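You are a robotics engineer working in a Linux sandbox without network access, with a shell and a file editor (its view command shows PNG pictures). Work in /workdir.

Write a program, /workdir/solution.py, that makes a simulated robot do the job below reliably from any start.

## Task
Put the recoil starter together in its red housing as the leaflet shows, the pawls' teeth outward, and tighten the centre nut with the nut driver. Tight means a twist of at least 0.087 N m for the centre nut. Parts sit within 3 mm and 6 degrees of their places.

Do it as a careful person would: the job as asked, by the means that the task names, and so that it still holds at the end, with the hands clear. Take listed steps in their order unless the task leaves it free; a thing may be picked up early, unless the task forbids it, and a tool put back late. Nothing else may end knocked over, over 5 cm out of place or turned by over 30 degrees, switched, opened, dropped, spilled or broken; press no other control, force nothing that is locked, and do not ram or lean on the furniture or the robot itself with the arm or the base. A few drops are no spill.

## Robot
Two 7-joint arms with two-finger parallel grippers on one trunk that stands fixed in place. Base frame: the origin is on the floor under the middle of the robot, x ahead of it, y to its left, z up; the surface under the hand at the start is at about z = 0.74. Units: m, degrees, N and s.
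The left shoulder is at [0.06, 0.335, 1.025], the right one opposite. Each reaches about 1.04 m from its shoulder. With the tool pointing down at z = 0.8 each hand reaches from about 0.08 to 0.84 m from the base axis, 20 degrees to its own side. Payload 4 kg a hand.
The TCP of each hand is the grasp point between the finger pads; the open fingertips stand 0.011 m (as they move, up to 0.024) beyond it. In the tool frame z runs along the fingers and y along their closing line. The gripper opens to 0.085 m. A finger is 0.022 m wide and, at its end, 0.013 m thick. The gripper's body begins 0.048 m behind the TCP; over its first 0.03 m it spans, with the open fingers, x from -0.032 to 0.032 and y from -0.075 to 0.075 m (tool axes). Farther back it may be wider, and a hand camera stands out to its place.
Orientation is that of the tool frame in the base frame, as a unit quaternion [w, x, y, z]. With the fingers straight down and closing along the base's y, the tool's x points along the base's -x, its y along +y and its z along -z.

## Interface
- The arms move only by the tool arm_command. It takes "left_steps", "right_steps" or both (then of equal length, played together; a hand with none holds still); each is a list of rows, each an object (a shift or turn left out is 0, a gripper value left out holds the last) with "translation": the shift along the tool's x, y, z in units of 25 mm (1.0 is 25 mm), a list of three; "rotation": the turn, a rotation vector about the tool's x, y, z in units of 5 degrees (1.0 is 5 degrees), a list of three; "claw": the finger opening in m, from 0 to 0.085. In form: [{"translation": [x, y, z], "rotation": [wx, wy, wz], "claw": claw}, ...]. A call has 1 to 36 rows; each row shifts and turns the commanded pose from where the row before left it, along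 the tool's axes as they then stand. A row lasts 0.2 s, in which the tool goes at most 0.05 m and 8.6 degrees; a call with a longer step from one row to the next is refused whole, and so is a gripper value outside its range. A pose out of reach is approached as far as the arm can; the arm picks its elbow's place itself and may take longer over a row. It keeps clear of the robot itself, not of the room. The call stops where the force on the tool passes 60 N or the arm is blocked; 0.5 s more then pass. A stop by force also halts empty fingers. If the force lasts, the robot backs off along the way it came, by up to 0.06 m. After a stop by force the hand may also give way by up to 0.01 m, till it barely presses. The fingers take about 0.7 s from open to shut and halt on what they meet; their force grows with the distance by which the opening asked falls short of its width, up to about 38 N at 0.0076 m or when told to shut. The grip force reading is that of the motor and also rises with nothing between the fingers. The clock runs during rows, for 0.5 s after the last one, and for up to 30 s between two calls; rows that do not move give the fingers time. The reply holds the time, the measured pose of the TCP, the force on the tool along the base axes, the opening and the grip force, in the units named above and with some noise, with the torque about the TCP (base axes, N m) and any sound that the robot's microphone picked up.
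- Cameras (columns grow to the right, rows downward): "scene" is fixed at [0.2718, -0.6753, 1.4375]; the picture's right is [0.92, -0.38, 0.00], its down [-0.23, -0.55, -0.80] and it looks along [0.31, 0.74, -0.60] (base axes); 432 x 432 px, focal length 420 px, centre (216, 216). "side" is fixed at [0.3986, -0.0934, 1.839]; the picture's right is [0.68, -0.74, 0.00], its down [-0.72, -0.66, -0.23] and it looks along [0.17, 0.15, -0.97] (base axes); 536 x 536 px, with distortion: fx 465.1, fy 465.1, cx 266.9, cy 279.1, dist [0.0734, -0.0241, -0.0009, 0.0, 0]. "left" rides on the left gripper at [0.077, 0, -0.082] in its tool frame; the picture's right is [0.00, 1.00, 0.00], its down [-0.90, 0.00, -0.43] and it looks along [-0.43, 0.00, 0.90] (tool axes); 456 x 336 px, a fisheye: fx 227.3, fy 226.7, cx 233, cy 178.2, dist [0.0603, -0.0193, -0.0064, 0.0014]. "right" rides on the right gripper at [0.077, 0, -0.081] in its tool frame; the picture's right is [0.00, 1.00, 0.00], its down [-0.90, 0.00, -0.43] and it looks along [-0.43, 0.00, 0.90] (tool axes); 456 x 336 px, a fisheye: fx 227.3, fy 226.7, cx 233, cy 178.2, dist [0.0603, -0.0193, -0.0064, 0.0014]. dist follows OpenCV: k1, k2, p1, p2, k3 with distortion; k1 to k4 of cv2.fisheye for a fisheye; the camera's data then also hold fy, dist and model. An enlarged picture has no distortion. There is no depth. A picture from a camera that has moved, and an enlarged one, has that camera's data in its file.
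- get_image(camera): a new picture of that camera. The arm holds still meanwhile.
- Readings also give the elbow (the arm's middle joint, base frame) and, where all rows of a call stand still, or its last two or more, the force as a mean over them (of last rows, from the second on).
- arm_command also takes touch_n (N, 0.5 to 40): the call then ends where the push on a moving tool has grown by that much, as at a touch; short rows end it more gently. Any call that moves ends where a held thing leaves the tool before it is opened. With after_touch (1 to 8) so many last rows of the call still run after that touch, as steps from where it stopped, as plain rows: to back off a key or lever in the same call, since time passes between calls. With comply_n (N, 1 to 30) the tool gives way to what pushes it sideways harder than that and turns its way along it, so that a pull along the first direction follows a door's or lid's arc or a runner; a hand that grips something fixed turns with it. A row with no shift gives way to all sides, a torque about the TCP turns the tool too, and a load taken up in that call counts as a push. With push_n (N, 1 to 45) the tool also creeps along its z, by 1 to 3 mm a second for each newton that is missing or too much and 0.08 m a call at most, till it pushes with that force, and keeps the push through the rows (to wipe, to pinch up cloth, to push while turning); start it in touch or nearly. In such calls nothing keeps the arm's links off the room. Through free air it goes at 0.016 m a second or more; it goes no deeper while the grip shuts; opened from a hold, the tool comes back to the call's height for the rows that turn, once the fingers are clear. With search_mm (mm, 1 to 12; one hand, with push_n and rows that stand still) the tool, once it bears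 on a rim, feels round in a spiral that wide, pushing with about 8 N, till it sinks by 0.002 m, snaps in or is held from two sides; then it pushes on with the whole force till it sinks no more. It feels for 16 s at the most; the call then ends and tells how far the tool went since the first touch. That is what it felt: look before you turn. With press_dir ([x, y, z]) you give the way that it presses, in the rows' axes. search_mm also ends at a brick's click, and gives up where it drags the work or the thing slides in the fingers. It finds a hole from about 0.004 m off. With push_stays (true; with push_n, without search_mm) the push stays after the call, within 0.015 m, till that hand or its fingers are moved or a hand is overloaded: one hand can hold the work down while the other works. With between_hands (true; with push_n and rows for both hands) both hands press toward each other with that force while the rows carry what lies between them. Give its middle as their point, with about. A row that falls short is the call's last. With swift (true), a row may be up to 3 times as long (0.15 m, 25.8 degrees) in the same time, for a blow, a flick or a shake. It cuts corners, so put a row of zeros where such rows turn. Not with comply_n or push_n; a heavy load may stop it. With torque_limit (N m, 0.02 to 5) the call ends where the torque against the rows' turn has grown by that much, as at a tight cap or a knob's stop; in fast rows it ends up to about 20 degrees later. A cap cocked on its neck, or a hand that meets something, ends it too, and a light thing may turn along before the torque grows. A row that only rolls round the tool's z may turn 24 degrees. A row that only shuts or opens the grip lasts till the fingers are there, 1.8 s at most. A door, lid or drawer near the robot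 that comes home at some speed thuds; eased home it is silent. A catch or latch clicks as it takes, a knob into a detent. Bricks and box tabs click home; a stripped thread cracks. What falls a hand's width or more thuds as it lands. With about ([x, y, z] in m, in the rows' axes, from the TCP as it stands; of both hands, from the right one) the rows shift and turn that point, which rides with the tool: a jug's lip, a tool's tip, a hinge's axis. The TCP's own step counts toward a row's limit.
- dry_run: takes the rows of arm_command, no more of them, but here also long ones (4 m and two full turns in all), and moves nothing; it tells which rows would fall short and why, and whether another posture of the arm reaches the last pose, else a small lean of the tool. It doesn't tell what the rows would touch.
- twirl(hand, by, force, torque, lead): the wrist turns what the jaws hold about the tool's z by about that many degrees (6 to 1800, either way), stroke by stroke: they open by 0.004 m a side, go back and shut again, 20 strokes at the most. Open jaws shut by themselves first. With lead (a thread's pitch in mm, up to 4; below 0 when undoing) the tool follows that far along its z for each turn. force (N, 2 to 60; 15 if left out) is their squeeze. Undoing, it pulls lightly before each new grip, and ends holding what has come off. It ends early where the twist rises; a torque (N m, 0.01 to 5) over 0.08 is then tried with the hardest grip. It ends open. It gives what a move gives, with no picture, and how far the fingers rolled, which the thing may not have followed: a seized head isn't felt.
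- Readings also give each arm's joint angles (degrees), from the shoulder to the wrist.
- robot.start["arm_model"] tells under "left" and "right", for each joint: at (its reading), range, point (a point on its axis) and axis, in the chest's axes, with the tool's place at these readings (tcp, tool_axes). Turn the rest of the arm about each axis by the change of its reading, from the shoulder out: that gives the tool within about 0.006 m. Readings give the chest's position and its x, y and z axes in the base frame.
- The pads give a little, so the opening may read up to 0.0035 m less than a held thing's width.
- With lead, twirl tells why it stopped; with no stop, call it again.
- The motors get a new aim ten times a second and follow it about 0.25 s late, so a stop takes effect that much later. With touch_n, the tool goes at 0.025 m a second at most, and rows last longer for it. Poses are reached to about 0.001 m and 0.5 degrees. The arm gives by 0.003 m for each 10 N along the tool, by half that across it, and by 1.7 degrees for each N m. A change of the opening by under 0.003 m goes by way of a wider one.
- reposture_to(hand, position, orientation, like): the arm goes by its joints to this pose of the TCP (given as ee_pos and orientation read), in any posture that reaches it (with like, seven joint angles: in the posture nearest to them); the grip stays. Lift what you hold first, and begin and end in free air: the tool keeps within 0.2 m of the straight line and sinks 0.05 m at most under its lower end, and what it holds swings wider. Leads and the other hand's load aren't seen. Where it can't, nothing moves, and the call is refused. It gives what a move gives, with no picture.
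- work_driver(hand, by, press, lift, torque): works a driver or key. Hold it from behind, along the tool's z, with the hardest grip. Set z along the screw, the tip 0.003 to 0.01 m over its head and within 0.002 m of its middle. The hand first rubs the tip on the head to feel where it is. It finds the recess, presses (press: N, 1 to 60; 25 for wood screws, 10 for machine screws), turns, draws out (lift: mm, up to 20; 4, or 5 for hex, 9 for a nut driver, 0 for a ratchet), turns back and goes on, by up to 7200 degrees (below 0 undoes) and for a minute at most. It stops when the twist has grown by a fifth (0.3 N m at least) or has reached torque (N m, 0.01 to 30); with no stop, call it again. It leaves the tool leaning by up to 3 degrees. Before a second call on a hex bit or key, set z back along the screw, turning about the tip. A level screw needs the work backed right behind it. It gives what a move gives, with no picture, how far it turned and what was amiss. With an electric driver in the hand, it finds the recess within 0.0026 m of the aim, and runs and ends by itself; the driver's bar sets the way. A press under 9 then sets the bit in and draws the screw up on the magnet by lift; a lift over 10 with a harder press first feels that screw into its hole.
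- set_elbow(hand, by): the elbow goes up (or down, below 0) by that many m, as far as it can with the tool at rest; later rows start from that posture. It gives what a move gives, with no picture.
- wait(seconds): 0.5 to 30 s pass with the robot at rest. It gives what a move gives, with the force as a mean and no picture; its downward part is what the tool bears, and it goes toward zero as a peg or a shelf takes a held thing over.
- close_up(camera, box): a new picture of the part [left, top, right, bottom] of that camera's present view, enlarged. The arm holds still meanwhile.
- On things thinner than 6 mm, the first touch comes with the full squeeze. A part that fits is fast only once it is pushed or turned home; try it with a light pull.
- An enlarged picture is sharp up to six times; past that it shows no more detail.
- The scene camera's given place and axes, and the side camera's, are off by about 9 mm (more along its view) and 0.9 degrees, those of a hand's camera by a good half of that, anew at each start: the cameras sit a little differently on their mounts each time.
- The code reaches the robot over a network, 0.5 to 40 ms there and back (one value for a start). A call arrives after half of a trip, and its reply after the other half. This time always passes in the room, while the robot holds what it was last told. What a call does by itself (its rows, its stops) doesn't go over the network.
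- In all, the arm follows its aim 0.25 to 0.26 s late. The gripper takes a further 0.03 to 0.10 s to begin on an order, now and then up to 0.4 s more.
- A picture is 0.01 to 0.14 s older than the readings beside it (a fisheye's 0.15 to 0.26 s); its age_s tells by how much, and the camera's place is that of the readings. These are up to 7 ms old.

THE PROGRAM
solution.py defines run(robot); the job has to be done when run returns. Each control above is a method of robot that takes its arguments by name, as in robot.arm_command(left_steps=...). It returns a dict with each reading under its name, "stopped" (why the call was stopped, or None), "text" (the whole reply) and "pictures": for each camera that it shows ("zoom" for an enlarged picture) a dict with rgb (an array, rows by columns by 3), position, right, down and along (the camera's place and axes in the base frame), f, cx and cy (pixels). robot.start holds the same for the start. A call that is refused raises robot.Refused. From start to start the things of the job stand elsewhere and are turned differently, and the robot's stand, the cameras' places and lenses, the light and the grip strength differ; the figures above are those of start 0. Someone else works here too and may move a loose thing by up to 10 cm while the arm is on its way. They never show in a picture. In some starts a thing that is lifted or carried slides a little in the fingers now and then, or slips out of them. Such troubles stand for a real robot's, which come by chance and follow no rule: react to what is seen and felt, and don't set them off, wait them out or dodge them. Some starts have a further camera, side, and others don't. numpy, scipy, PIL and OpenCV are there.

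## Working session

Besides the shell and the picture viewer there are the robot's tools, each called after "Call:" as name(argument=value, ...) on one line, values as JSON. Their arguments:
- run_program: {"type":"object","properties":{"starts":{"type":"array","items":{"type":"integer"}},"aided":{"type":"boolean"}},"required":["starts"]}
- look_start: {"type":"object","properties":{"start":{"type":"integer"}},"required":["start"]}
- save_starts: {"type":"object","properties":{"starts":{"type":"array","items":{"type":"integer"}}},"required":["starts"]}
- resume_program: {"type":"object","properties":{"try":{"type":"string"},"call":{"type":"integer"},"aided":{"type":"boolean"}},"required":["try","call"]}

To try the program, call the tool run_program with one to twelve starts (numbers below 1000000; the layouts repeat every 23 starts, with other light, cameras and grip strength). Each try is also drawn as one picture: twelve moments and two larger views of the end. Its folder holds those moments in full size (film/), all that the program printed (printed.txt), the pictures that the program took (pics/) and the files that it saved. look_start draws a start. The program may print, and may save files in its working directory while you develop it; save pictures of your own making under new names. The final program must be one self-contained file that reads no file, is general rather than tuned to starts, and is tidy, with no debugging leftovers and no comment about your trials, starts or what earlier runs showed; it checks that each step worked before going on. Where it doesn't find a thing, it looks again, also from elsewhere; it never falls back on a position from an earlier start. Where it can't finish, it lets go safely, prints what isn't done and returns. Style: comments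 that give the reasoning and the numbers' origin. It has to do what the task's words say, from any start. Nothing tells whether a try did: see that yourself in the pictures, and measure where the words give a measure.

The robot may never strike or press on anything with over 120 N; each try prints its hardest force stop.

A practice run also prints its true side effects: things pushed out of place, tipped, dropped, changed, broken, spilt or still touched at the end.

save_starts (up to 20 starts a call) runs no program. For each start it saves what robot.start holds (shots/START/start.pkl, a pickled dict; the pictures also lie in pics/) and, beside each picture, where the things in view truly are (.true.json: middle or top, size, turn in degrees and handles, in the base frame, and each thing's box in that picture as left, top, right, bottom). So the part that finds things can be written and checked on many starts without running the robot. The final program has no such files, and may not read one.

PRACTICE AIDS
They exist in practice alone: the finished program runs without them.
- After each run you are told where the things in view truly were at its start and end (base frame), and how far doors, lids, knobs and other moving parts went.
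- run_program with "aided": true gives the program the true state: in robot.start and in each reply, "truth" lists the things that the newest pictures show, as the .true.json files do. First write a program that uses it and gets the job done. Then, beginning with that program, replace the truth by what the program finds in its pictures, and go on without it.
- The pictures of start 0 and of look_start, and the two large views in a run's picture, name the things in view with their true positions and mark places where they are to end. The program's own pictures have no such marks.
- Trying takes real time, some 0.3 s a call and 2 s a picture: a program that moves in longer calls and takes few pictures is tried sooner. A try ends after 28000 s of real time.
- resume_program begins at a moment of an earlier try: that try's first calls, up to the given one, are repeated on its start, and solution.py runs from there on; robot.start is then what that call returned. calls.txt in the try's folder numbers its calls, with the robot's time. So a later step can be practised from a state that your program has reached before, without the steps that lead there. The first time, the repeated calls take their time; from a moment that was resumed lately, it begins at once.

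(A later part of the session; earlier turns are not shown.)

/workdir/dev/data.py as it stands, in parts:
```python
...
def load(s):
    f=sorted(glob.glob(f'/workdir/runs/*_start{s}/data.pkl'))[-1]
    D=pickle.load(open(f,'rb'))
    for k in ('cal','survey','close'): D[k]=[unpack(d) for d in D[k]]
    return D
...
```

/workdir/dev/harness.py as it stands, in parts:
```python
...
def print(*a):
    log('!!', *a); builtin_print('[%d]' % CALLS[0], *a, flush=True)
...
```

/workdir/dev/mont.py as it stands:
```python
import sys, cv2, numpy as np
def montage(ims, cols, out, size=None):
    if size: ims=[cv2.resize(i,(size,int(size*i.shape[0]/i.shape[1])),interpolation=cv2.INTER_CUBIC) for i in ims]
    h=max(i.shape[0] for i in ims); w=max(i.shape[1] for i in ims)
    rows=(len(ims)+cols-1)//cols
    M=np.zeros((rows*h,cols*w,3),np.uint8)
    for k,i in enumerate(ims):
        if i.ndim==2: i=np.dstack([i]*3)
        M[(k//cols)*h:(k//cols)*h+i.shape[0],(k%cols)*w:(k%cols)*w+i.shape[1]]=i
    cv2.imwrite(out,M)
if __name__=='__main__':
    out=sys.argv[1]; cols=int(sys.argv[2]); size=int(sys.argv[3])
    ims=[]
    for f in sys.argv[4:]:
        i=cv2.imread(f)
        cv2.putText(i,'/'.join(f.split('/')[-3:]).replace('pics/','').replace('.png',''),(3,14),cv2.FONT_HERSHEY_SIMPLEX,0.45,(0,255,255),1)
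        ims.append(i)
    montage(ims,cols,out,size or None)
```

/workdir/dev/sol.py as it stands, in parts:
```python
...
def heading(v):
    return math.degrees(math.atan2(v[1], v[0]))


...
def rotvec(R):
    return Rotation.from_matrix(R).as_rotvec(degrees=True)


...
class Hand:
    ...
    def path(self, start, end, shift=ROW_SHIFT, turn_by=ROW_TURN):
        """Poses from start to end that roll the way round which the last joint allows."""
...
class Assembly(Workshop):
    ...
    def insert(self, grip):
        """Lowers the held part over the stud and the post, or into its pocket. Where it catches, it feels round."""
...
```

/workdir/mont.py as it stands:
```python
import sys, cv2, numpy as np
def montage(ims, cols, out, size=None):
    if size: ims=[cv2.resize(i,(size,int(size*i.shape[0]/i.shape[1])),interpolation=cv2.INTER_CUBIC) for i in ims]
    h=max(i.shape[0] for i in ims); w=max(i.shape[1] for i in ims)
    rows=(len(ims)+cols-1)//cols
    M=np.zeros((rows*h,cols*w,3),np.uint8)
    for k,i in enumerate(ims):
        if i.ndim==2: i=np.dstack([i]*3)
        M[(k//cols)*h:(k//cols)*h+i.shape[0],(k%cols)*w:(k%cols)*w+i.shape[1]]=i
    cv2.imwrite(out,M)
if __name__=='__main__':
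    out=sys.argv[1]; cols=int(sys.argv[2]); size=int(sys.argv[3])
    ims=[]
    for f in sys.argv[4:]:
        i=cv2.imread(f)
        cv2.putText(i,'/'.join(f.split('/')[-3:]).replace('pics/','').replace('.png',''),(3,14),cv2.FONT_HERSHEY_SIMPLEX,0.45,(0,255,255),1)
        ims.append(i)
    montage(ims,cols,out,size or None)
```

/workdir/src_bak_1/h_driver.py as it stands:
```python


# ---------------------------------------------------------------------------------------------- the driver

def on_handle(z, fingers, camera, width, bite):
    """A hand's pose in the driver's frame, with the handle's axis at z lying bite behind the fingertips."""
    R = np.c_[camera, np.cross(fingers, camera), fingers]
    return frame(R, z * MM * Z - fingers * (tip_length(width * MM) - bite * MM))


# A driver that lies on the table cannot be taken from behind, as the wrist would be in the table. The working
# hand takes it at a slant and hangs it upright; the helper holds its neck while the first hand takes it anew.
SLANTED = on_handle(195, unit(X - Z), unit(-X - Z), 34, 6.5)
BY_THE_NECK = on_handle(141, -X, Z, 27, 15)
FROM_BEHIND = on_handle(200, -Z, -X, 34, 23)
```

```bash
cd /workdir && sed -n 250,480p src/g_job.py
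```

```text
            raise Trouble(f'the fingers did not close on the {shape.name} as planned')
        hand.grip = grip
        self.bench.things.remove(thing)

    def bring(self, grip, height):
        """Holds the part some height over its goal, after a look at how it now sits in the fingers."""
        hand, shape = grip.hand, grip.thing.shape
        above = shifted(grip.goal, height * Z)
        self.travel(hand, above @ inv(grip.hold), still=STILL_ROWS)
        expected = hand.pose @ grip.hold
        view = hand.look(shape.centre(expected), shape.radius + 8 * MM)
        blockers = [(Fingers(grip.width), hand.pose)]
        # A part may slide along the pads or swing about the closing line, but hardly moves otherwise.
        pose = fit(shape, expected, [view], [0.7 * MM, 0.3 * MM, 1.5 * MM, 1, 5, 2], 1.5 * MM, blockers, hand.pose[:3, :3])
        score = agreement(shape, pose, [view], blockers)
        change = inv(hand.pose) @ pose
        log('inhand', shape.name, round(score, 2), (shape.centre(change) - shape.centre(grip.hold)) * 1000,
            rotvec(change[:3, :3] @ grip.hold[:3, :3].T), shape.centre(pose), seen(self, shape))
        if score < 0.3:
            raise Trouble(f'the {shape.name} has shifted in the fingers')
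        grip.hold = change
        hand.move(above @ inv(grip.hold))

    def height_left(self, grip):
        """How far the held part still is above its goal."""
        return (grip.hand.pose @ grip.hold)[2, 3] - grip.goal[2, 3]

    def lower(self, grip, height, touch, aside=(0, 0)):
        """Takes the held part to some height over its goal. Tells whether it touched on the way."""
        hand = grip.hand
        return hand.nudge(grip.goal[:3, 3] + (*aside, height) - (hand.pose @ grip.hold)[:3, 3], touch)

    def let_go(self, hand):
        """Opens the fingers a little and draws the hand straight up. The part is entered where it was left."""
        grip, hand.grip = hand.grip, None
        grip.thing.pose = hand.pose @ grip.hold
        self.bench.things.append(grip.thing)
        hand.set_opening(grip.width + 2 * RELEASE_PLAY)
        hand.move(self.raised(hand, shifted(hand.aim, 20 * MM * Z)))

    def set_down(self, grip):
        if not self.lower(grip, grip.drop, touch=3):
            self.lower(grip, grip.drop - MM, touch=3)
        grip.hand.nudge(0.5 * MM * Z)
        self.let_go(grip.hand)

    def relocate(self, thing, flip):
        """Sets a part down on a free spot, turned onto its next side or not. Tells whether it could."""
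        grip = plan_move(self.bench, self.hands, thing, flip)
        if grip is None:
            return False
        log('relocate', thing.shape.name, flip, grip.hand.side, grip.goal[:3, 3])
        self.pick(grip)
        self.bring(grip, 15 * MM)
        self.set_down(grip)
        return True

    def insert(self, grip):
        """Lowers the held part over the stud and the post, or into its pocket. Where it catches, it feels round."""
        shape, seat = grip.thing.shape, grip.goal[2, 3]
        if shape is PAWL:
            mouths = [POCKET_DEPTH * MM]
        else:
            mouths = [self.bench.on_post(top)[2] - seat for top in (STUD_TOP, POST_TOP)]
        self.bring(grip, mouths[0] + 8 * MM)
        # Each step corrects the backlash that the one before has shown.
        heights = [mouth + above * MM for mouth in mouths for above in (4, 1.5) if mouth + above * MM > grip.drop]
        for aside in FEELING:
            for height in [*heights, grip.drop]:
                if self.lower(grip, height, 6, aside):
                    break
            left = self.height_left(grip)
            log('insert', shape.name, aside * 1e3, round(left * 1000, 1), round(grip.drop * 1000, 1), grip.hand.force,
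                (grip.hand.pose @ grip.hold)[:2, 3] * 1000 - grip.goal[:2, 3] * 1000)
            if left < grip.drop + 2.5 * MM:
                return
            heights = [left + 2.5 * MM, left + 1.5 * MM] + [height for height in heights if height < left - 3 * MM]
        raise Trouble(f'the {shape.name} does not go in')

    def check_seat(self, thing, goal):
        """Looks at a part in its seat from two sides."""
        shape = thing.shape
        views = self.close_pair(shape.centre(goal), shape.radius + 8 * MM, 15)
        blockers = [(other.shape, other.pose) for other in self.bench.near(goal[:3, 3], 0.02, thing)]
        pose = fit(shape, goal, views, [1.5 * MM, 1.5 * MM, 3 * MM, 3, 3, 5], 2 * MM, blockers)
        score = agreement(shape, pose, views, blockers)
        miss, tilt = pose[:3, 3] - goal[:3, 3], angle(pose[:3, 2], Z)
        log('seat', shape.name, round(score, 2), miss * 1000, round(tilt, 1), round(heading(pose[:3, 0]) - heading(goal[:3, 0]), 1), seen(self, shape))
        if score > 0.5 and np.abs(miss).max() < 2.5 * MM and tilt < 5:
            thing.seated, thing.pose = True, level([*pose[:2, 3], goal[2, 3]], heading(pose[:3, 0]))
        return thing.seated

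    # ---- the nut

    def twirl(self, hand, turns, **options):
        """Turns the nut down with the fingers. Returns the turns made, and whether the twist ended them."""
        reply = self.link.call('twirl', hand=hand.side, by=360 * turns, force=10, lead=THREAD / MM, **options)
        log('twirl', round(turns, 2), tail(reply), (hand.pose[:3, 3] - self.bench.on_post(STUD_TOP)) * 1e3)
        hand.aim = hand.pose
        return reply.get('fingers rolled', 0) / 360, bool(reply['stopped'])

    def look_at_nut(self, nut):
        """Measures how the nut is turned, and (to about 0.7 mm) how far down the stud it is."""
        top = self.bench.on_post(STUD_TOP)
        views = self.close_pair(top - 2 * MM * Z, 14 * MM, 15)
        poses = [fit(NUT, level(top - depth * MM * Z, yaw), views, [0.5 * MM, 0.5 * MM, MM, 0.03, 0.03, 10])
                 for depth in (2, 3.5, 5, 6.5, 8) for yaw in range(0, 60, 15)]
        pose = max(poses, key=lambda T: agreement(NUT, T, views))
        log('nut', round(agreement(NUT, pose, views), 2), (pose[:3, 3] - top) * 1e3, heading(pose[:3, 0]), seen(self, NUT))
        nut.seated = agreement(NUT, pose, views) > 0.45
        if not nut.seated:
            raise Trouble('the nut is not on the stud')
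        nut.pose = level([*top[:2], pose[2, 3]], heading(pose[:3, 0]))
        return top[2] - pose[2, 3]

    def start_nut(self, grip):
        """Starts the held nut on the stud's thread."""
        self.lower(grip, -4 * MM, touch=2)
        self.twirl(grip.hand, 2)
        self.let_go(grip.hand)
        grip.hand.ease_wrist()
        grip.thing.seated = True

    def run_nut_down(self):
        """Takes the started nut by its flats and turns it on. Tells whether it is then finger-tight."""
        if not self.seated(NUT):
            return self.advance(NUT, STUD_TOP)
        nut = self.seated(NUT)[0]
        turns = (NUT_DEPTH - self.look_at_nut(nut)) / THREAD + 1.6      # the stack gives by nearly a turn
        hand = self.hand_for(nut.centre)
        point = nut.pose[:3, 3] + (tip_length(0.01) + MM) * Z
        tools = [frame(nut.pose[:3, :3] @ turn(Z, 60 * k) @ DOWN, point) for k in range(6)]
        self.travel(hand, shifted(min(tools, key=lambda T: abs(hand.roll(T) - 170)), 12 * MM * Z), opening=0.02)
        self.descend(hand, point, [5 * MM, 2 * MM], NUT)
        snug = False
        while turns > 0.1 and not snug:
            made, stopped = self.twirl(hand, min(turns, 2.5), torque=FINGER_TIGHT)
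            turns, snug = turns - max(made, 0.2), stopped and made < 0.1        # a stop counts once it repeats
        hand.nudge(20 * MM * Z, shift=ROW_SHIFT)
        hand.ease_wrist()
        return self.look_at_nut(nut) > NUT_DEPTH - 0.7 * MM and snug

    # ---- the reel

    def true_up_reel(self, offset, tolerance):
        """Tells whether the reel stands at an offset from its place. If not, it is pinched into line by its block."""
        reel = self.seated(REEL)[0]
        views = self.close_pair(reel.centre, 0.075, 15)
        blockers = [(other.shape, other.pose) for other in self.bench.near(reel.centre, 0, reel)]
        reel.pose = refine(REEL, reel.pose, views, 3 * MM, 14, blockers)
        error = wrap(heading(reel.pose[:3, 0]) - heading(self.bench.housing.pose[:3, 1]) - offset, 180)
        log('reel', round(agreement(REEL, reel.pose, views, blockers), 2), round(error + offset, 1), seen(self, REEL))
        if abs(error) < tolerance:
            return True
        # The pads take the last 11 mm of the block, which leaves them 3 mm clear of the guide plate.
        hand, width = self.hand_for(reel.centre), REEL.pinches[0].width
        tools = [reel.pose @ level(Z * (18 * MM + tip_length(width)), yaw - error) @ frame(DOWN, X * side * 39.5 * MM)
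                 for yaw in (0, 180) for side in (1, -1)]
        tool = min(filter(hand.reaches, tools), key=lambda T: abs(hand.roll(T) - 100))
        self.travel(hand, shifted(tool, 30 * MM * Z), opening=width + 2 * (5 + 0.7 * abs(error)) * MM)
        self.descend(hand, tool[:3, 3], [15 * MM, 4 * MM], REEL)
        hand.set_opening(width - SQUEEZE)
        hand.set_opening(width + 10 * MM)
        return False

    # ---- the order of work

    def in_the_way(self, part):
        """Loose things that lie in the housing or on a part."""
        return [thing for thing in self.bench.things if thing.shape.pinches and not thing.seated and thing is not part
                and (flat_distance(thing.centre, self.bench.on_post(0)) < 0.08
                     or self.bench.support(thing.centre, thing)[1] is part)]

    def advance(self, shape, height):
        """Takes the next step toward fitting a part: clears the way, stands it upright, or fits it."""
        part = self.find(shape)
        for thing in self.in_the_way(part)[:1] or ([part] if part.rest.onto is not None else []):
            thing = self.measure(thing)
            if not (thing.rest.onto is not None and self.relocate(thing, True) or self.relocate(thing, False)):
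                raise Trouble(f'the fingers find no room round the {thing.shape.name}')
            return
        grip = plan_fitting(self.bench, self.hands, part, self.seats(shape, height))
        if grip is None:
            if not self.relocate(part, False):
                raise Trouble(f'the fingers find no room round the {shape.name}')
            return
        self.pick(grip)
        self.insert(grip)
        if shape is NUT:
            self.start_nut(grip)
        else:
            self.let_go(grip.hand)
            if not self.check_seat(part, grip.goal):
                raise Trouble(f'the {shape.name} is not in its seat')

    def fit_part(self, shape, height, count):
        """Works toward having count parts of a shape in their seats, and tells whether they are."""
        if len(self.seated(shape)) < count:
            self.advance(shape, height)
        return len(self.seated(shape)) >= count

    def put_aside(self, grip):
        """Gets rid of a held part after a failure, on the nearest free spot."""
        hand, shape = grip.hand, grip.thing.shape
        hand.move(self.raised(hand, shifted(hand.aim, 5 * MM * Z)))
        if not choose_spot(self.bench, [hand], grip, grip.thing.rest.down, 0):
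            raise GiveUp(f'there is no place to put the {shape.name} down')
        self.travel(hand, shifted(grip.goal, 20 * MM * Z) @ inv(grip.hold))
        self.set_down(grip)

    def note_loss(self, grip):
        """Enters a part that has left the fingers under the place where it did, unless it fell into its seat."""
        hand, thing = grip.hand, grip.thing
        hand.grip, pose = None, hand.pose @ grip.hold
        hand.move(self.raised(hand, shifted(hand.aim, 5 * MM * Z)))
        centre = thing.shape.centre(pose)
        thing.pose = thing.shape.resting(pose[:3, :3], centre, self.bench.support(centre)[0])
        self.bench.things.append(thing)
        if grip.fitting and flat_distance(pose[:3, 3], grip.goal[:3, 3]) < 15 * MM:
            if thing.shape is NUT:
                thing.seated = True         # the next look at the stud settles it
            else:
                self.check_seat(thing, grip.goal)
```

```bash
cd /workdir && cat src/h_driver.py dev/harness.py build.py dev/ed.py
```

```text
# ---------------------------------------------------------------------------------------------- the driver

# A driver that lies on the table cannot be taken from behind, as the wrist would be in the table. It is taken
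# from the side instead, by the waist of its handle, where it neither rolls nor creeps out of the pads. The hand
# then swings round the post with it, which the wrist allows from 90 to 14 degrees off the line from the shoulder.
NECK, NECK_WIDTH, NECK_SLANT = 139.5 * MM, 28 * MM, 25
SWING = (90, 14)
FINAL_TWIST = 0.22      # N m: the 0.087 asked for, plus what side forces on the socket add to the wrist's reading
# How the socket gets onto the nut: (turn, lean, offset in mm, rows). It leans, so that one side of its rim dips
# past the nut's top. It is drawn back till that side hooks the nut, and rises upright as it turns into line.
HOOK = [(0, 5, 1.3, 0), (0, 5, 1.3, 3), (-8, 5, -1.8, 8), (-16, 0, -1.5, 8), (-20, 0, 0, 4)]


def lift_path(hand, tool):
    """From where the driver lies up to a height at which it can swing upright, and back to stay in reach."""
    return [shifted(tool, up * Z - back * hand.outward(tool[:3, 3])) for up, back in ((0.04, 0.004), (0.24, 0.12))]


def plan_driver(bench, hands, driver):
    """The deepest grip on the driver's neck. The hand may have to lean round the handle to reach it."""
    pads = box_corners(gripper_boxes(NECK_WIDTH, 4 * MM)[[0, 1, 4, 5]])
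    options = []
    for hand, lean in itertools.product(hands, range(-24, 25, 2)):
        R = turn(Z, lean) @ turn(Y, NECK_SLANT + 90)
        tool = driver.pose @ frame(R, NECK * Z)
        tool = tool @ frame(p=Z * (driver.bottom + 0.8 * MM - apply(tool, pads)[:, 2].min()) / tool[2, 2])
        hold = inv(tool) @ driver.pose
        bite = tip_length(NECK_WIDTH) - apply(hold, NECK * Z)[2]
        if (bite > 2 * MM and all(hand.reaches(T) for T in (tool, *lift_path(hand, tool)))
                and bench.is_clear(tool, gripper_boxes(NECK_WIDTH, 6 * MM), 2 * MM, driver)):
            options.append((bite, Grip(hand, driver, NECK_WIDTH, tool, hold, 0, 6 * MM)))
    return max(options, key=lambda option: option[0], default=(0, None))[1]


class Tightening(Assembly):
    """Tightening the nut with the driver."""

    tight = False
    driver_home = None

    def helper(self, grip):
        return next(hand for hand in self.hands if hand is not grip.hand)

    def swing_range(self, hand):
        """The driver's yaws at the start and at the end of a stroke."""
        ahead = heading(hand.outward(self.bench.on_post(0)))
        return sorted((ahead + hand.sign * a for a in SWING), reverse=True)

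    def take_driver(self):
        """Picks up the driver and holds it upright over the stud, with the other hand looking on from its side."""
        driver = self.measure(self.find(DRIVER))
        grip = plan_driver(self.bench, self.hands, driver)
        if grip is None:
            raise Trouble('the fingers cannot get at the nut driver')
        hand, helper = grip.hand, self.helper(grip)
        self.pick(grip)
        if self.driver_home is None:
            self.driver_home = hand.pose @ grip.hold
        grip.goal = self.driver_home
        low, high = lift_path(hand, hand.aim)
        hand.move(low, shift=10 * MM)
        tip = self.bench.on_post(STUD_TOP + 12)
        upright = level(tip, np.mean(self.swing_range(hand))) @ inv(grip.hold)
        hand.move(high, shifted(upright, 30 * MM * Z), upright)
        # The helper lies level and points at the driver, so that its camera has all of it in view.
        inward = -helper.sign * Y
        lookout = frame(np.c_[Z, np.cross(inward, Z), inward], tip + 0.07 * Z - 0.15 * inward)
        helper.move(shifted(lookout, 0.05 * Z - 0.1 * inward), lookout, opening=0.085)
        return grip

    def measure_hold(self, grip):
        """Finds anew where the socket is, as the driver swings a little in the fingers with every stroke."""
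        hand, helper = grip.hand, self.helper(grip)
        tip = self.bench.on_post(STUD_TOP + 6)
        first, last = self.swing_range(hand)
        # With the fingers pointing ahead, the two cameras see the driver at right angles to each other.
        hand.move(level(tip, np.clip(0, last, first)) @ inv(grip.hold), still=STILL_ROWS)
        expected = hand.pose @ grip.hold
        views = [each.look(DRIVER.centre(expected), DRIVER.radius + 20 * MM) for each in (hand, helper)]
        blockers = [(Fingers(each.opening), each.pose) for each in (hand, helper)]
        pose = fit(DRIVER, expected, views, [3 * MM] * 3 + [3, 3, 0.01], 5 * MM, blockers)
        views.append(helper.look(pose[:3, 3], 25 * MM))
        pose = fit(DRIVER, pose, views, [2 * MM] * 3 + [1, 1, 0.01], 1.5 * MM, blockers)
        log('hold', [round(agreement(DRIVER, pose, [v], blockers), 2) for v in views], 'tip', (inv(expected) @ pose)[:3, 3] * 1e3,
            'neck', apply(inv(hand.pose) @ pose, NECK * Z) * 1e3, hand.opening)
        if agreement(DRIVER, pose, views, blockers) < 0.3 or hand.opening < NECK_WIDTH - 3 * MM:
            raise Trouble('the nut driver has shifted in the fingers')
        grip.hold = inv(hand.pose) @ pose

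    def engage(self, grip, top, yaw):
        """Sets the socket on the nut, whose top is at a point. Tells whether it went on."""
        hand = grip.hand
        toward = turn(Z, yaw + 60) @ X      # one of the socket's corners, which centres the nut as it hooks it

        def tool(turning, lean, offset, height):
            R = turn(np.cross(Z, toward), lean) @ turn(Z, yaw + turning)
            return frame(R, top + offset * MM * toward + height * Z) @ inv(grip.hold)

        def tip():
            return (hand.pose @ grip.hold)[:3, 3] - top

        hand.move(tool(*HOOK[0][:3], 7 * MM))
        for height, touch in ((4 * MM, None), (1.5 * MM, 3), (-2 * MM, 3)):
            if hand.nudge(HOOK[0][2] * MM * toward + height * Z - tip(), touch):
                break
        for before, after in zip(np.array(HOOK), np.array(HOOK[1:])):
            log('  hook', tip() * 1e3)
            poses = [tool(*(before + s * (after - before))[:3], tip()[2]) for s in np.arange(1, after[3] + 1) / after[3]]
            stopped = hand.follow(poses, push_n=3, press_dir=(-grip.hold[:3, 2]).tolist())
            if stopped:
                raise Trouble(f'the {hand.side} hand {stopped}')
            if tip()[2] < -2.8 * MM:        # of the nut's 4.7 mm
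                return True
        return False

    def stroke(self, grip, top, end):
        """Turns the engaged driver clockwise to the yaw end. Tells whether the twist stopped it first."""
        hand = grip.hand
        driver = hand.pose @ grip.hold
        # The rim is kept off the washer, which would drag the reel round.
        tip, yaw = np.array([*top[:2], min(driver[2, 3] + MM, top[2] - 3.3 * MM)]), heading(driver[:3, 0])
        hand.move(level(tip, yaw) @ inv(grip.hold), shift=MM)
        for _ in range(2):      # one stop may be a catch; a tight nut stops it again after it has been eased
            yaws = np.linspace(yaw, end, 2 + int(abs(yaw - end) / 8.3))[1:]
            stopped = hand.follow([level(tip, yaw) @ inv(grip.hold) for yaw in yaws], torque_limit=FINAL_TWIST)
            log('stroke', round(yaw), round(heading((hand.pose @ grip.hold)[:3, 0])), round(end), stopped, hand.force,
                self.link.readings[hand.side + '_moment'])
            if stopped and 'torque grew' not in stopped:
                raise Trouble(f'the {hand.side} hand {stopped}')
            yaw = heading((hand.pose @ grip.hold)[:3, 0]) + 4
            hand.move(level(tip, yaw) @ inv(grip.hold))
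            if not stopped:
                return False
        return True

    def work_nut(self, grip):
        """Sets the driver on the nut and turns it, again and again till the nut is tight."""
        hand, nut = grip.hand, self.seated(NUT)[0]
        first, last = self.swing_range(hand)
        for _ in range(12):
            self.measure_hold(grip)
            top = apply(nut.pose, NUT.height * Z)
            # The socket's corners lie on the driver's x axis. It starts 10 degrees short of the nut's.
            yaw = first - (first - heading(nut.pose[:3, 0]) - 10) % 60
            engaged = self.engage(grip, top, yaw)
            self.tight = engaged and self.stroke(grip, top, last)
            # A miss most likely means that the corners were out of line, so the next try starts elsewhere.
            yaw = heading((hand.pose @ grip.hold)[:3, 0]) if engaged else yaw + 10
            nut.pose = level(nut.pose[:3, 3] - engaged * THREAD / 6 * Z, yaw)
            hand.nudge((top[2] + 7 * MM - (hand.pose @ grip.hold)[2, 3]) * Z)
            log('try', engaged, self.tight, truth_of(self, 'centre nut', 'steel', 'plate', 'reel'))
            if self.tight:
                return

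    def withdraw_helper(self, helper):
        if angle(helper.pose[:3, 2], -Z) > 45:
            helper.move(shifted(helper.aim, 0.05 * Z + 0.1 * helper.sign * Y), self.parking(helper))

    def return_driver(self, grip):
        """Lays the driver down where it was first taken from."""
        hand = grip.hand
        self.withdraw_helper(self.helper(grip))
        low, high = lift_path(hand, grip.goal @ inv(grip.hold))
        if angle((hand.pose @ grip.hold)[:3, 2], Z) < 70:
            upright = level(self.bench.on_post(STUD_TOP + 42), np.mean(self.swing_range(hand))) @ inv(grip.hold)
            hand.move(shifted(hand.aim, 30 * MM * Z), upright)
        hand.move(high, low)
        self.lower(grip, -4 * MM, touch=3)
        self.let_go(hand)

    def tighten(self):
        """Tells whether the nut is tight and the driver back on the table."""
        if not self.tight:
            self.look_at_nut(self.seated(NUT)[0])
            grip = self.take_driver()
            self.work_nut(grip)
            self.return_driver(grip)
        return self.tight


# ------------------------------------------------------------------------------------------- the whole job

class Job(Tightening):
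    def get_ready(self):
        for hand in self.hands:
            hand.unwind(self.parking(hand))
        self.calibrate()
        return True

    def steps(self):
        """What is to be done, in order: a name, and a function that works on it and tells when it is done."""
        yield 'finding the housing', self.get_ready
        yield 'finding the parts', self.take_stock
        for i, (shape, height) in enumerate(STACK):
            count = STACK[:i + 1].count((shape, height))
            yield f'fitting the {shape.name}', functools.partial(self.fit_part, shape, height, count)
        yield 'running the nut down', self.run_nut_down
        # The driver's strokes drag the reel on by about 4 degrees, and it may end up to 6 from its place.
        yield 'setting the reel ahead', functools.partial(self.true_up_reel, 2.5, 2)
        yield 'tightening the nut', self.tighten
        yield 'lining the reel up', functools.partial(self.true_up_reel, 0, 4.5)

    def recover(self):
        """After a failed step: empties the hands and lifts them, so that the step can begin afresh."""
        for hand in self.hands:
            hand.aim = hand.pose
        for hand in list(self.hands):
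            grip = hand.grip
            if grip is None:
                self.withdraw_helper(hand)
                hand.move(self.raised(hand, hand.aim))
            elif not grip.holds():
                self.note_loss(grip)
            elif grip.thing.shape is DRIVER:
                self.return_driver(grip)
            else:
                self.put_aside(grip)

    def persevere(self, step):
        troubled = False
        for _ in range(12):
            try:
                if troubled:
                    self.recover()
                troubled = False
                if step():
                    return
            except Trouble as trouble:
                print(f'Trying again, as {trouble}.')
                troubled = True
        raise GiveUp('it failed again and again')

    def withdraw(self):
        """Leaves both hands empty and clear of the work, as far as that can be done safely."""
        for _ in range(3):
            try:
                self.recover()
                for hand in self.hands:
                    self.park(hand)
                return
            except (Trouble, GiveUp) as trouble:
                print(f'The hands are not yet clear, as {trouble}.')


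def run(robot):
    job = Job(robot)
    steps = list(job.steps())
    try:
        while steps:
            job.persevere(steps[0][1])
            steps.pop(0)
            checkpoint(job, len(steps))
        print('The starter is assembled and its nut is tight.')
    except GiveUp as reason:
        print(f'Gave up, as {reason}. Not done: {", ".join(name for name, _ in steps)}.')
    job.withdraw()
import pickle, os, glob, time, traceback
np.set_printoptions(suppress=True, linewidth=200, precision=2)
CALLS, JOB, LAST = [0], [], {}
LOGFILE = open('log.txt', 'w')
def fmt(x):
    if isinstance(x, np.ndarray) and x.shape == (3,) and np.abs(x).max() < 1.2 and x[2] > .7 and x[0] > .3: return np.round(x, 4).tolist()
    return round(float(x), 4) if isinstance(x, float) else x
def log(*a):
    builtin_print('[%d %.0f]' % (CALLS[0], JOB[0].link.readings['t'] if JOB else 0), *map(fmt, a), flush=True, file=LOGFILE)
import builtins; builtin_print = builtins.print
def print(*a):
    log('!!', *a); builtin_print('[%d]' % CALLS[0], *a, flush=True)
_call = Link.call
def _counted(self, control, **k):
    CALLS[0] += 1
    r = _call(self, control, **k)
    if r.get('truth') is not None and r.get('pictures'): LAST['truth'] = r['truth']
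    if r.get('stopped'): log('  stop', control, r['stopped'][:60] if 'as much as was asked' in r['stopped'] else r['stopped'])
    for key in r:
        if 'sound' in key or 'heard' in key: log('  SOUND', r[key])
    return r
Link.call = _counted
_init = Workshop.__init__
def _init2(self, robot):
    _init(self, robot); JOB.append(self)
Workshop.__init__ = _init2
SH = {v.name: v for v in list(globals().values()) if isinstance(v, Shape)}
TRUE = {HOLDER: 'holder', REEL: 'reel', PLATE: 'plate', CASSETTE: 'cassette', BLUE_WASHER: 'blue', STEEL_WASHER: 'steel', PAWL: 'pawl', SPRING: 'friction', NUT: 'centre nut', DRIVER: 'driver', LEAFLET: 'leaflet'}
def seen(job, shape):
    return [(t['centre'], t['yaw'], t.get('tilt')) for t in LAST.get('truth', []) if TRUE[shape] in t['name']]
def stock_report(job):
    return ''.join('\n      %s %s rest %d' % (t.shape.name, t.centre.round(3).tolist(), t.shape.rests.index(t.rest)) for t in job.bench.things)
def checkpoint(job, left):
    st = dict(things=[(t.shape.name, t.pose, t.measured, t.seated) for t in job.bench.things], hands={h.side: (h.mount, h.camera_turn, h.aim, h.lens, h.shoulder) for h in job.hands}, first=job.hands[0].side, calls=CALLS[0], left=left)
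    pickle.dump(st, open(f'state_{CALLS[0]}.pkl', 'wb')); log('CHECKPOINT', left, 'cpu', round(time.process_time()))
save = checkpoint
def restore(cls, robot, path, call=None):
    st = pickle.load(open(path, 'rb'))
    job = cls.__new__(cls); job.link = Link(robot); job.hands = []; job.wide_views, job.tiles = [], []
    for side in (st['first'], 'left' if st['first'] == 'right' else 'right'):
        h = Hand.__new__(Hand); h.link, h.side, h.sign, h.grip = job.link, side, 1 if side == 'left' else -1, None
        h.mount, h.camera_turn, h.aim, h.lens, h.shoulder = st['hands'][side]; job.hands.append(h)
    job.bench = Bench(st['things'][0][1])
    for n, T, m, s in st['things'][1:]:
        t = Thing(SH[n], T); t.measured, t.seated = m, s; job.bench.things.append(t)
    CALLS[0] = call or st['calls']; JOB.append(job); job.left = st.get('left')
    if call:
        for h in job.hands: h.aim = h.pose
    return job
def go_on(robot, path):
    job = restore(Job, robot, path)
    steps = list(job.steps())[-job.left:]
    while steps:
        job.persevere(steps.pop(0)[1]); checkpoint(job, len(steps))
    job.withdraw()
def tail(r):
    return {k: v for k, v in r.items() if not k.startswith(('left', 'right', 'chest')) and k not in ('t', 'text', 'truth', 'pictures') and v is not None}
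def true(r, name):
    return [(t['centre'], t['yaw'], t.get('tilt'), t['foot_top_z']) for t in r.get('truth', []) if name in t['name']]
def truth_of(job, *names):
    r = job.link.robot.get_image(camera='scene'); CALLS[0] += 1
    return [(true(r, n)[0][1], true(r, n)[0][3][0]) if true(r, n) else None for n in names]
DUMP = []
def dump():
    for t in DUMP:
        for v in t[3]: v.fields = {}
    pickle.dump([(a, b, c, [v.__dict__ for v in d], [(f.boxes, p) for f, p in e if isinstance(f, Fingers)]) for a, b, c, d, e in DUMP], open('dump.pkl', 'wb'))
import glob, sys
extra = sys.argv[1:]
src = ''.join(open(f).read() for f in sorted(glob.glob('/workdir/src/*.py')))
open('/workdir/dev/sol.py', 'w').write(src.rstrip() + '\n')
open('/workdir/solution.py', 'w').write(src.rstrip() + '\n' + ''.join('\n\n' + open(f).read() for f in extra))
def sub(path, old, new, count=1):
    path = '/workdir/src/' + path
    s = open(path).read()
    assert old in s, (path, old[:80])
    open(path, 'w').write(s.replace(old, new, count))
```

```bash
cd /workdir && ls runs | tail -8; ls runs/036_start1 | head -30; grep -n "hold\|hook\|try\|stroke\|reel\|!!\|CHECK" runs/036_start1/log.txt | sed -n 20,130p | cut -c1-220
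```

```text
031_start0
032_start0
033_start0
034_start0
035_start0
036_start1
036_start4
036_start6
calls.txt
film
film.png
log.txt
pics
printed.txt
solution.py
state_101.pkl
state_134.pkl
state_154.pkl
state_174.pkl
state_209.pkl
state_21.pkl
state_232.pkl
state_252.pkl
state_272.pkl
state_290.pkl
state_340.pkl
state_394.pkl
state_658.pkl
95:[316 708] twirl 2.5 {'fingers rolled': 890.0, 'strokes': 6} [-0.48 -0.17 18.14]
96:[317 776] twirl 1.39 {'fingers rolled': 247.0, 'strokes': 9} [ 0.02  0.73 17.64]
98:[318 807] twirl 0.71 {'stopped': 'the twist at the wrist rose to the torque asked for', 'fingers rolled': 230.0, 'strokes': 3} [-0.28 -0.37 17.64]
102:[334 845] twirl 1.8 {'stopped': 'the twist at the wrist rose to the torque asked for', 'fingers rolled': 2.0, 'strokes': 2} [-0.28 -0.17 18.04]
104:[340 855] CHECKPOINT 3 cpu 198
105:[344 860] reel 0.84 -1.5 [([0.554, 0.1, 0.788], 89.0, 0)]
106:[354 878] reel 0.84 -0.8 [([0.554, 0.1, 0.788], 89.0, 0)]
107:[364 895] reel 0.83 -0.3 [([0.554, 0.1, 0.788], 90.0, 0)]
108:[374 912] reel 0.82 0.2 [([0.554, 0.1, 0.788], 90.0, 0)]
109:[384 930] reel 0.85 0.1 [([0.554, 0.1, 0.788], 90.0, 0)]
110:[394 948] reel 0.84 0.6 [([0.555, 0.1, 0.788], 91.0, 0)]
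111:[394 948] CHECKPOINT 2 cpu 213
116:[416 992] hold [0.6, 0.75, 0.86] tip [ 1.28 -1.53  1.59] neck [-2.38 -0.3  12.62] 0.0277
118:[420 1000]   hook [-0.24  0.94  2.18]
119:[421 1001]   hook [-0.48  1.32  1.77]
120:[422 1003]   hook [ 0.16 -0.4   1.78]
121:[423 1005]   hook [ 0.41 -0.98  0.66]
122:[426 1007] try False False [(-164.0, 0.829), (-25.0, 0.827), (-84.0, 0.815), (91.0, 0.773)]
123:[430 1010] hold [0.67, 0.74, 0.89] tip [-0.59  1.51  0.21] neck [-2.51 -1.24 12.44] 0.0273
125:[434 1016]   hook [-0.09  1.91  2.01]
126:[435 1017]   hook [0.83 0.87 1.93]
127:[436 1020]   hook [0.17 0.52 2.13]
128:[437 1022]   hook [-0.05 -0.38  2.37]
129:[440 1024] try False False [(-164.0, 0.829), (-25.0, 0.827), (-84.0, 0.815), (91.0, 0.773)]
130:[444 1025] hold [0.67, 0.75, 0.86] tip [-0.67  1.54 -0.42] neck [-2.15 -1.31 12.68] 0.0273
132:[448 1032]   hook [0.09 1.22 1.32]
133:[449 1033]   hook [ 0.24  0.16 -1.98]
134:[450 1035]   hook [ 0.56  0.41 -2.34]
135:[453 1040] stroke 20 -11 -11 None [ 1.5 -0.5 -2.5] [-0.01, -0.12, 0.03]
136:[456 1042] try True False [(152.0, 0.828), (-32.0, 0.826), (-90.0, 0.814), (88.0, 0.773)]
137:[460 1044] hold [0.66, 0.74, 0.89] tip [1.12 2.08 0.07] neck [-2.16 -1.41 12.6 ] 0.0273
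139:[464 1052]   hook [-0.72  1.34  1.9 ]
140:[465 1053]   hook [-0.07  1.18  1.96]
141:[466 1055]   hook [-0.55  0.21  0.22]
142:[467 1057]   hook [ 1.    0.65 -0.34]
143:[470 1059] try False False [(140.0, 0.828), (-35.0, 0.826), (-93.0, 0.814), (87.0, 0.773)]
144:[474 1062] hold [0.67, 0.74, 0.81] tip [1.19 0.37 0.08] neck [-2.39 -1.43 12.9 ] 0.0269
146:[478 1068]   hook [-0.07  0.62  1.59]
147:[479 1069]   hook [-0.21  0.56  1.5 ]
148:[480 1072]   hook [0.9  0.68 1.68]
149:[481 1074]   hook [-0.42 -0.03  1.69]
150:[484 1076] try False False [(140.0, 0.828), (-35.0, 0.826), (-93.0, 0.814), (87.0, 0.773)]
151:[488 1077] hold [0.68, 0.73, 0.88] tip [-0.56  1.26  0.01] neck [-2.38 -1.49 12.9 ] 0.0269
153:[492 1084]   hook [-0.82  1.35  1.45]
154:[493 1085]   hook [-1.01  1.42  1.59]
155:[494 1087]   hook [0.24 0.9  1.09]
156:[495 1089]   hook [0.61 0.27 1.65]
157:[498 1092] try False False [(135.0, 0.828), (-37.0, 0.826), (-95.0, 0.814), (86.0, 0.773)]
158:[502 1094] hold [0.68, 0.74, 0.88] tip [-0.96  0.82  0.23] neck [-2.61 -1.52 12.87] 0.0262
160:[506 1102]   hook [-0.87  0.13  2.03]
161:[507 1103]   hook [-0.86  0.19  1.93]
162:[508 1105]   hook [-0.21  0.89  1.73]
163:[509 1107]   hook [0.4662, 0.5235, 0.8437]
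164:[512 1109] try False False [(135.0, 0.828), (-37.0, 0.826), (-95.0, 0.814), (86.0, 0.773)]
165:[516 1113] hold [0.66, 0.75, 0.84] tip [-1.6   1.03  0.22] neck [-2.81 -1.55 12.8 ] 0.0262
167:[519 1118]   hook [0.75 1.42 2.26]
168:[520 1119]   hook [0.41 1.2  2.16]
169:[521 1121]   hook [0.09 0.77 1.77]
170:[522 1123]   hook [-0.46 -3.02  2.44]
171:[525 1125] try False False [(135.0, 0.828), (-37.0, 0.826), (-95.0, 0.814), (86.0, 0.773)]
172:[529 1127] hold [0.64, 0.73, 0.87] tip [-1.42  0.81 -0.32] neck [-2.51 -1.61 12.96] 0.0262
174:[533 1133]   hook [0.39 0.7  1.96]
175:[534 1134]   hook [1.32 1.4  1.92]
176:[535 1137]   hook [-1.08  0.49  0.96]
177:[536 1139]   hook [0.13 0.14 1.35]
178:[539 1141] try False False [(135.0, 0.828), (-37.0, 0.826), (-95.0, 0.814), (86.0, 0.773)]
179:[543 1144] hold [0.67, 0.74, 0.81] tip [-0.62  0.6   0.6 ] neck [-3.14 -1.62 12.93] 0.0262
181:[546 1150]   hook [-1.14  0.26  2.24]
182:[547 1151]   hook [-0.71  0.56  1.78]
183:[548 1154]   hook [0.29 1.2  1.73]
184:[549 1156]   hook [0.736, 0.865, 0.7346]
185:[552 1158] try False False [(135.0, 0.828), (-37.0, 0.826), (-95.0, 0.814), (86.0, 0.773)]
186:[556 1162] hold [0.68, 0.71, 0.83] tip [-0.7   0.64  0.05] neck [-3.3  -1.6  13.18] 0.0262
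188:[560 1168]   hook [-0.19  1.02  2.05]
189:[561 1169]   hook [0.09 2.13 1.69]
190:[562 1171]   hook [0.43 0.99 1.79]
191:[563 1173]   hook [ 0.13 -3.07  2.26]
192:[566 1175] try False False [(135.0, 0.828), (-37.0, 0.826), (-95.0, 0.814), (86.0, 0.773)]
193:[570 1176] hold [0.68, 0.74, 0.88] tip [-1.54  0.68 -0.06] neck [-3.11 -1.65 12.89] 0.0262
195:[574 1184]   hook [-0.03  1.35  2.2 ]
196:[575 1185]   hook [-1.3   2.59  1.45]
197:[576 1187]   hook [0.23 0.55 0.39]
198:[577 1189]   hook [0.23 0.41 0.24]
199:[580 1191] try False False [(118.0, 0.828), (-43.0, 0.826), (-100.0, 0.814), (84.0, 0.773)]
205:[607 1248] hold [0.64, 0.75, 0.86] tip [ 3.76 -1.95  2.28] neck [-0.89 -0.74 12.29] 0.0263
207:[611 1254]   hook [0.06 1.51 0.95]
208:[612 1255]   hook [-0.1   1.19  0.87]
209:[613 1258]   hook [-0.04 -0.4  -0.21]
210:[616 1263] stroke 21 -11 -11 None [ 2.1 -1.5  1.8] [-0.08, -0.13, 0.09]
211:[619 1265] try True False [(86.0, 0.828), (-46.0, 0.826), (-103.0, 0.814), (83.0, 0.773)]
212:[623 1266] hold [0.67, 0.71, 0.88] tip [ 1.9   1.28 -0.22] neck [-0.81 -1.1  12.66] 0.0263
214:[627 1274]   hook [-1.03  0.73  0.94]
215:[628 1275]   hook [-0.82  0.59  0.86]
216:[629 1277]   hook [-0.46 -0.36 -1.65]
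217:[632 1283] stroke 47 -11 -11 None [-0.8 -2.2 -0.6] [-0.2, -0.04, 0.19]
218:[635 1285] try True False [(26.0, 0.828), (-51.0, 0.826), (-108.0, 0.814), (81.0, 0.772)]
219:[639 1287] hold [0.67, 0.72, 0.88] tip [0.31 2.31 0.06] neck [-0.8  -1.25 12.54] 0.0263
221:[643 1295]   hook [-0.33  0.45  0.49]
222:[644 1296]   hook [-0.21  0.83  0.62]
224:[647 1302] stroke 54 28 -11 stopped in row 4 (left hand): the torque grew by the amount asked; the commanded pose is now the measured one [-1.6  0.9 -0.1] [0.09, 0.04, -0.03]
226:[649 1305] stroke 32 15 -11 stopped in row 4 (left hand): the torque grew by the amount asked; the commanded pose is now the measured one [-0.2  0.3 -0.6] [0.05, 0.18, 0.03]
227:[652 1307] try True True [(-10.0, 0.828), (-54.0, 0.826), (-111.0, 0.814), (80.0, 0.772)]
229:[658 1324] CHECKPOINT 1 cpu 241
230:[662 1330] reel 0.82 -9.5 [([0.555, 0.1, 0.787], 80.0, 0)]
231:[672 1348] reel 0.81 -8.4 [([0.555, 0.1, 0.788], 81.0, 0)]
232:[682 1365] reel 0.82 -8.0 [([0.555, 0.1, 0.788], 82.0, 0)]
233:[692 1383] reel 0.82 -7.6 [([0.555, 0.1, 0.788], 82.0, 0)]
234:[702 1400] reel 0.82 -6.9 [([0.554, 0.1, 0.788], 83.0, 0)]
235:[712 1418] reel 0.8 -6.1 [([0.554, 0.1, 0.788], 83.0, 0)]
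236:[722 1435] reel 0.81 -6.0 [([0.554, 0.1, 0.788], 84.0, 0)]
237:[732 1451] reel 0.82 -6.1 [([0.554, 0.1, 0.788], 84.0, 0)]
```

View /workdir/start0/pics/000_scene.png

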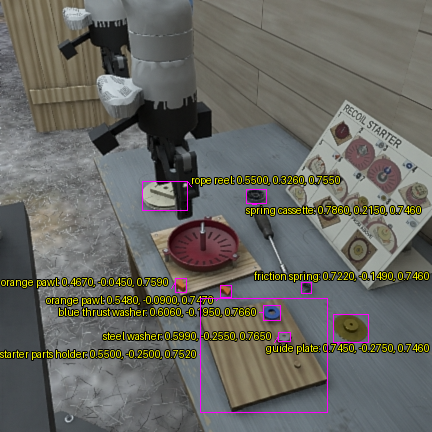

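```bash
cd /workdir && ls runs/036_start1/pics | sed -n '/^4[0-9][0-9]/p' | grep png | tr '\n' ' ' | cut -c1-900; echo; sed -n 410,432p runs/036_start1/calls.txt | cut -c1-150
```

```text
401_zoom.png 403_zoom.png 411_zoom.png 414_zoom.png 422_zoom.png 424_zoom.png 432_zoom.png 434_zoom.png 436_zoom.png 438_zoom.png 442_zoom.png 444_zoom.png 446_zoom.png 455_zoom.png 456_zoom.png 457_zoom.png 467_scene.png 469_zoom.png 470_zoom.png 471_zoom.png 481_scene.png 483_zoom.png 484_zoom.png 485_zoom.png 497_scene.png 499_zoom.png 

410 979.0 s arm_command
411 984.7 s arm_command
412 989.6 s arm_command
413 992.2 s arm_command
414 992.2 s close_up
415 992.2 s close_up
416 992.7 s close_up
417 996.9 s arm_command
418 997.7 s arm_command
419 998.4 s arm_command
420 999.5 s arm_command
421 1000.6 s arm_command
422 1002.7 s arm_command
423 1004.9 s arm_command
424 1006.2 s arm_command
425 1007.3 s arm_command
426 1007.3 s get_image
427 1010.5 s arm_command
428 1010.5 s close_up
429 1010.5 s close_up
430 1010.9 s close_up
431 1013.4 s arm_command
432 1014.3 s arm_command
```

```bash
cd /workdir && P=runs/036_start1/pics; python3 mont.py v/m100.png 3 456 $P/455_zoom.png $P/456_zoom.png $P/457_zoom.png $P/471_zoom.png $P/485_zoom.png $P/467_scene.png
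```

```text
(no output)
```

View /workdir/v/m100.png

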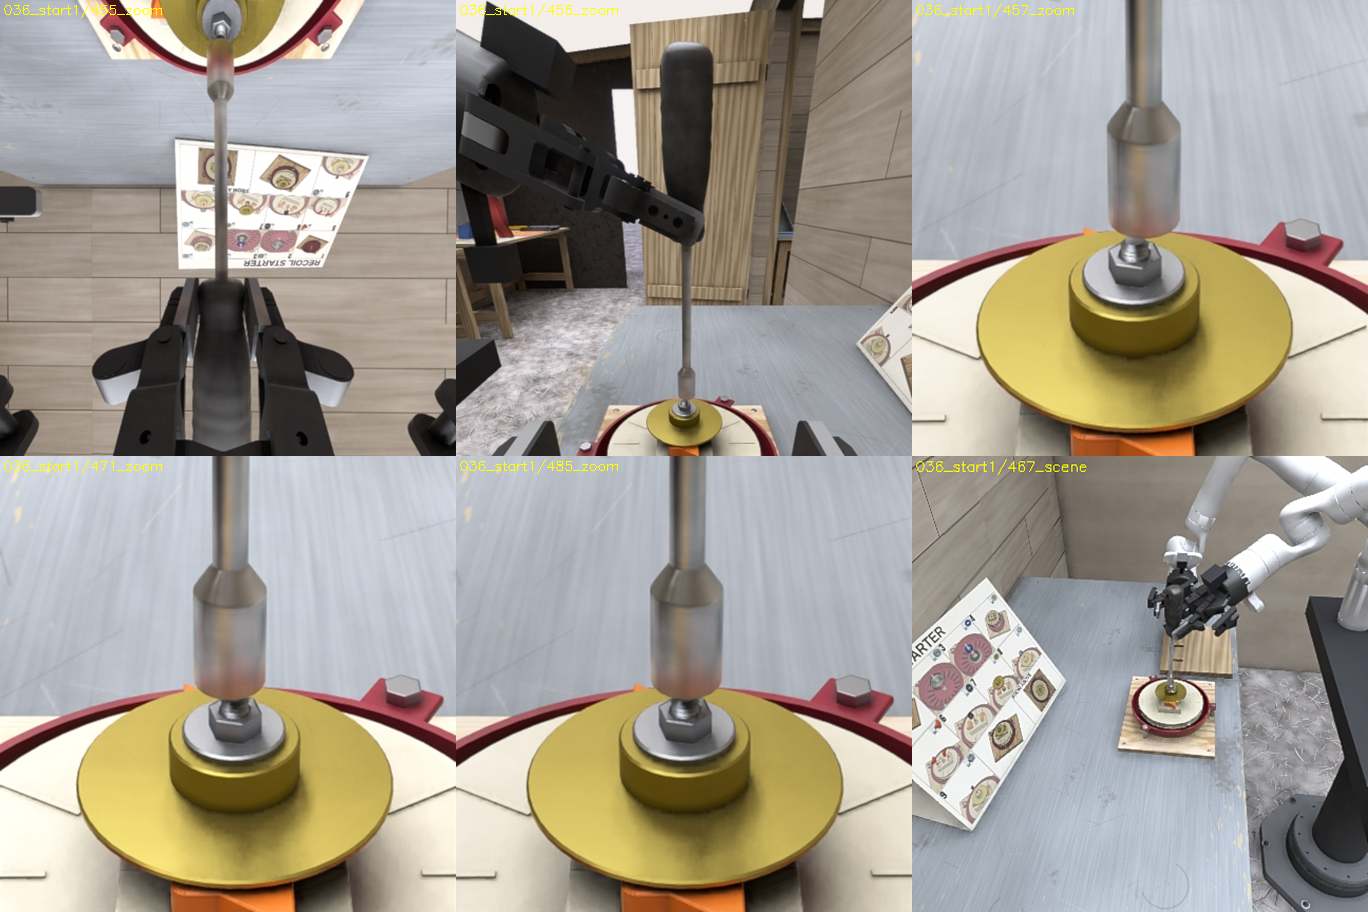

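```bash
cd /workdir && cat runs/036_start1/pics/455_zoom.json; echo; cat dev/dd.py | head -30; cat dev/r*.py | tail -0; ls dev | tr '\n' ' '
```

```text
{"position": [0.4365, 0.1004, 0.9494], "right": [-0.0028, 1.0, 0.0009], "down": [-0.0091, -0.0009, 1.0], "along": [1.0, 0.0028, 0.0091], "f": 194.7, "cx": 218.9, "cy": 249.8, "age_s": 0.179}
import sys,pickle; sys.path.insert(0,'/workdir/dev')
from sol import *
D=pickle.load(open(sys.argv[1],'rb')); ims=[]
for tag,T,T2,views,bl in D:
    for d in views:
        v=View.__new__(View); v.__dict__=d
        B=[]
        for boxes,p in bl:
            f=Fingers(.03); f.boxes=boxes; B.append((f,p))
        im=np.ascontiguousarray(v.rgb[...,::-1])
        for P,c in ((T,(0,0,255)),(T2,(0,255,0))):
            for u in v.edges(DRIVER,P,B)[1]: cv2.circle(im,tuple(np.round(u).astype(int).tolist()),0,c,-1)
        cv2.putText(im,tag,(5,15),0,.5,(0,255,255)); ims.append(cv2.resize(im,(456,456)))
while len(ims)%3: ims.append(0*ims[0])
cv2.imwrite('/workdir/v/a.png',np.vstack([np.hstack(ims[i:i+3]) for i in range(0,len(ims),3)]))
bench0.pkl bench1.pkl bench10.pkl bench11.pkl bench2.pkl bench3.pkl bench4.pkl bench5.pkl bench6.pkl bench8.pkl bench9.pkl blue.pkl cal0.pkl cal0.py cal1.py cassette.pkl chk.py col.py collect.py data.py dd.py dims.py drv.py ed.py friction.pkl harness.py loc.py m2.py m3.py m4.py meas.py mk.py mont.py nut.pkl pawl.pkl pl.py plate.pkl pw.py r1.py r10.py r11.py r2.py r3.py r4.py r5.py r6.py r7.py r8.py r9.py reel.pkl sk.py sol.py steel.pkl sv.py t1.py x0.py 
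```

```bash
cd /workdir && cat > dev/ov.py <<'EOF'
import sys,pickle,json; sys.path.insert(0,'/workdir/dev')
from sol import *
from PIL import Image
np.set_printoptions(suppress=True, precision=2, linewidth=200)
def load_state(p):
    return pickle.load(open(p,'rb'))
def view(run, name, st, side):
    j=json.load(open(f'{run}/pics/{name}.json')); j['rgb']=np.array(Image.open(f'{run}/pics/{name}.png').convert('RGB'))
    mount, cturn, aim, lens, sh = st['hands'][side]
    return j, mount, cturn, lens
if __name__=='__main__':
    run='/workdir/runs/036_start1'; st=load_state(run+'/state_394.pkl')
    for s in st['hands']:
        m=st['hands'][s][0]; print(s, m[:3,3]*1e3, rotvec(m[:3,:3]))
    for n,T,m,s in st['things']: print(n, T[:3,3]*1e3, round(heading(T[:3,0]),1), s)
    print(open(run+'/pics/457_zoom.json').read())
EOF
python3 dev/ov.py; python3 -c "
import pickle
s=pickle.load(open('/workdir/shots/1/start.pkl','rb')); print({k:v for k,v in s['pictures']['left'].items() if k!='rgb'}); print(s['left_ee_pos'], s['left_orientation'])"
```

```text
right [   3.04  -36.71 -103.38] [ 0.25 -0.24  0.3 ]
left [ -1.22 -34.94 -94.31] [-0.16 -0.3   0.05]
housing [555.08  99.97 739.46] -0.2 False
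leaflet [854.41 227.3  739.46] -8.0 False
holder [ 503.14 -142.31  739.46] -89.1 False
nut driver [743.57  21.92 748.85] 99.3 False
spring cassette [554.98 100.22 755.46] -30.3 True
blue washer [554.74 100.3  767.46] 19.7 True
rope reel [554.26 100.15 772.45] 90.4 True
pawl [554.9   72.98 796.76] -88.5 True
pawl [554.3  126.32 796.76] 91.4 True
friction spring [555.17  99.46 802.46] 39.8 True
guide plate [555.9  100.33 814.46] 24.6 True
steel washer [554.62 100.35 826.46] 19.9 True
centre nut [555.08  99.97 827.68] 46.1 True
{"position": [0.553, -0.1333, 0.9917], "right": [1.0, 0.0072, -0.0025], "down": [0.0008, -0.4314, -0.9022], "along": [-0.0075, 0.9022, -0.4314], "f": 1315.8, "cx": 215.5, "cy": 36.2, "age_s": 0.191}
{'position': array([0.3887, 0.2791, 1.1089]), 'right': array([-1.e-03,  1.e+00,  3.e-04]), 'down': array([9.028e-01, 8.000e-04, 4.301e-01]), 'along': array([ 4.301e-01,  6.000e-04, -9.028e-01]), 'f': 227.3, 'cx': 233.0, 'cy': 178.2, 'fy': 226.7, 'dist': array([ 0.0603, -0.0193, -0.0064,  0.0014]), 'model': 'fisheye', 'age_s': 0.171}
[0.4662, 0.2793, 1.0277] [0.0, 0.0, 1.0, 0.0]
```

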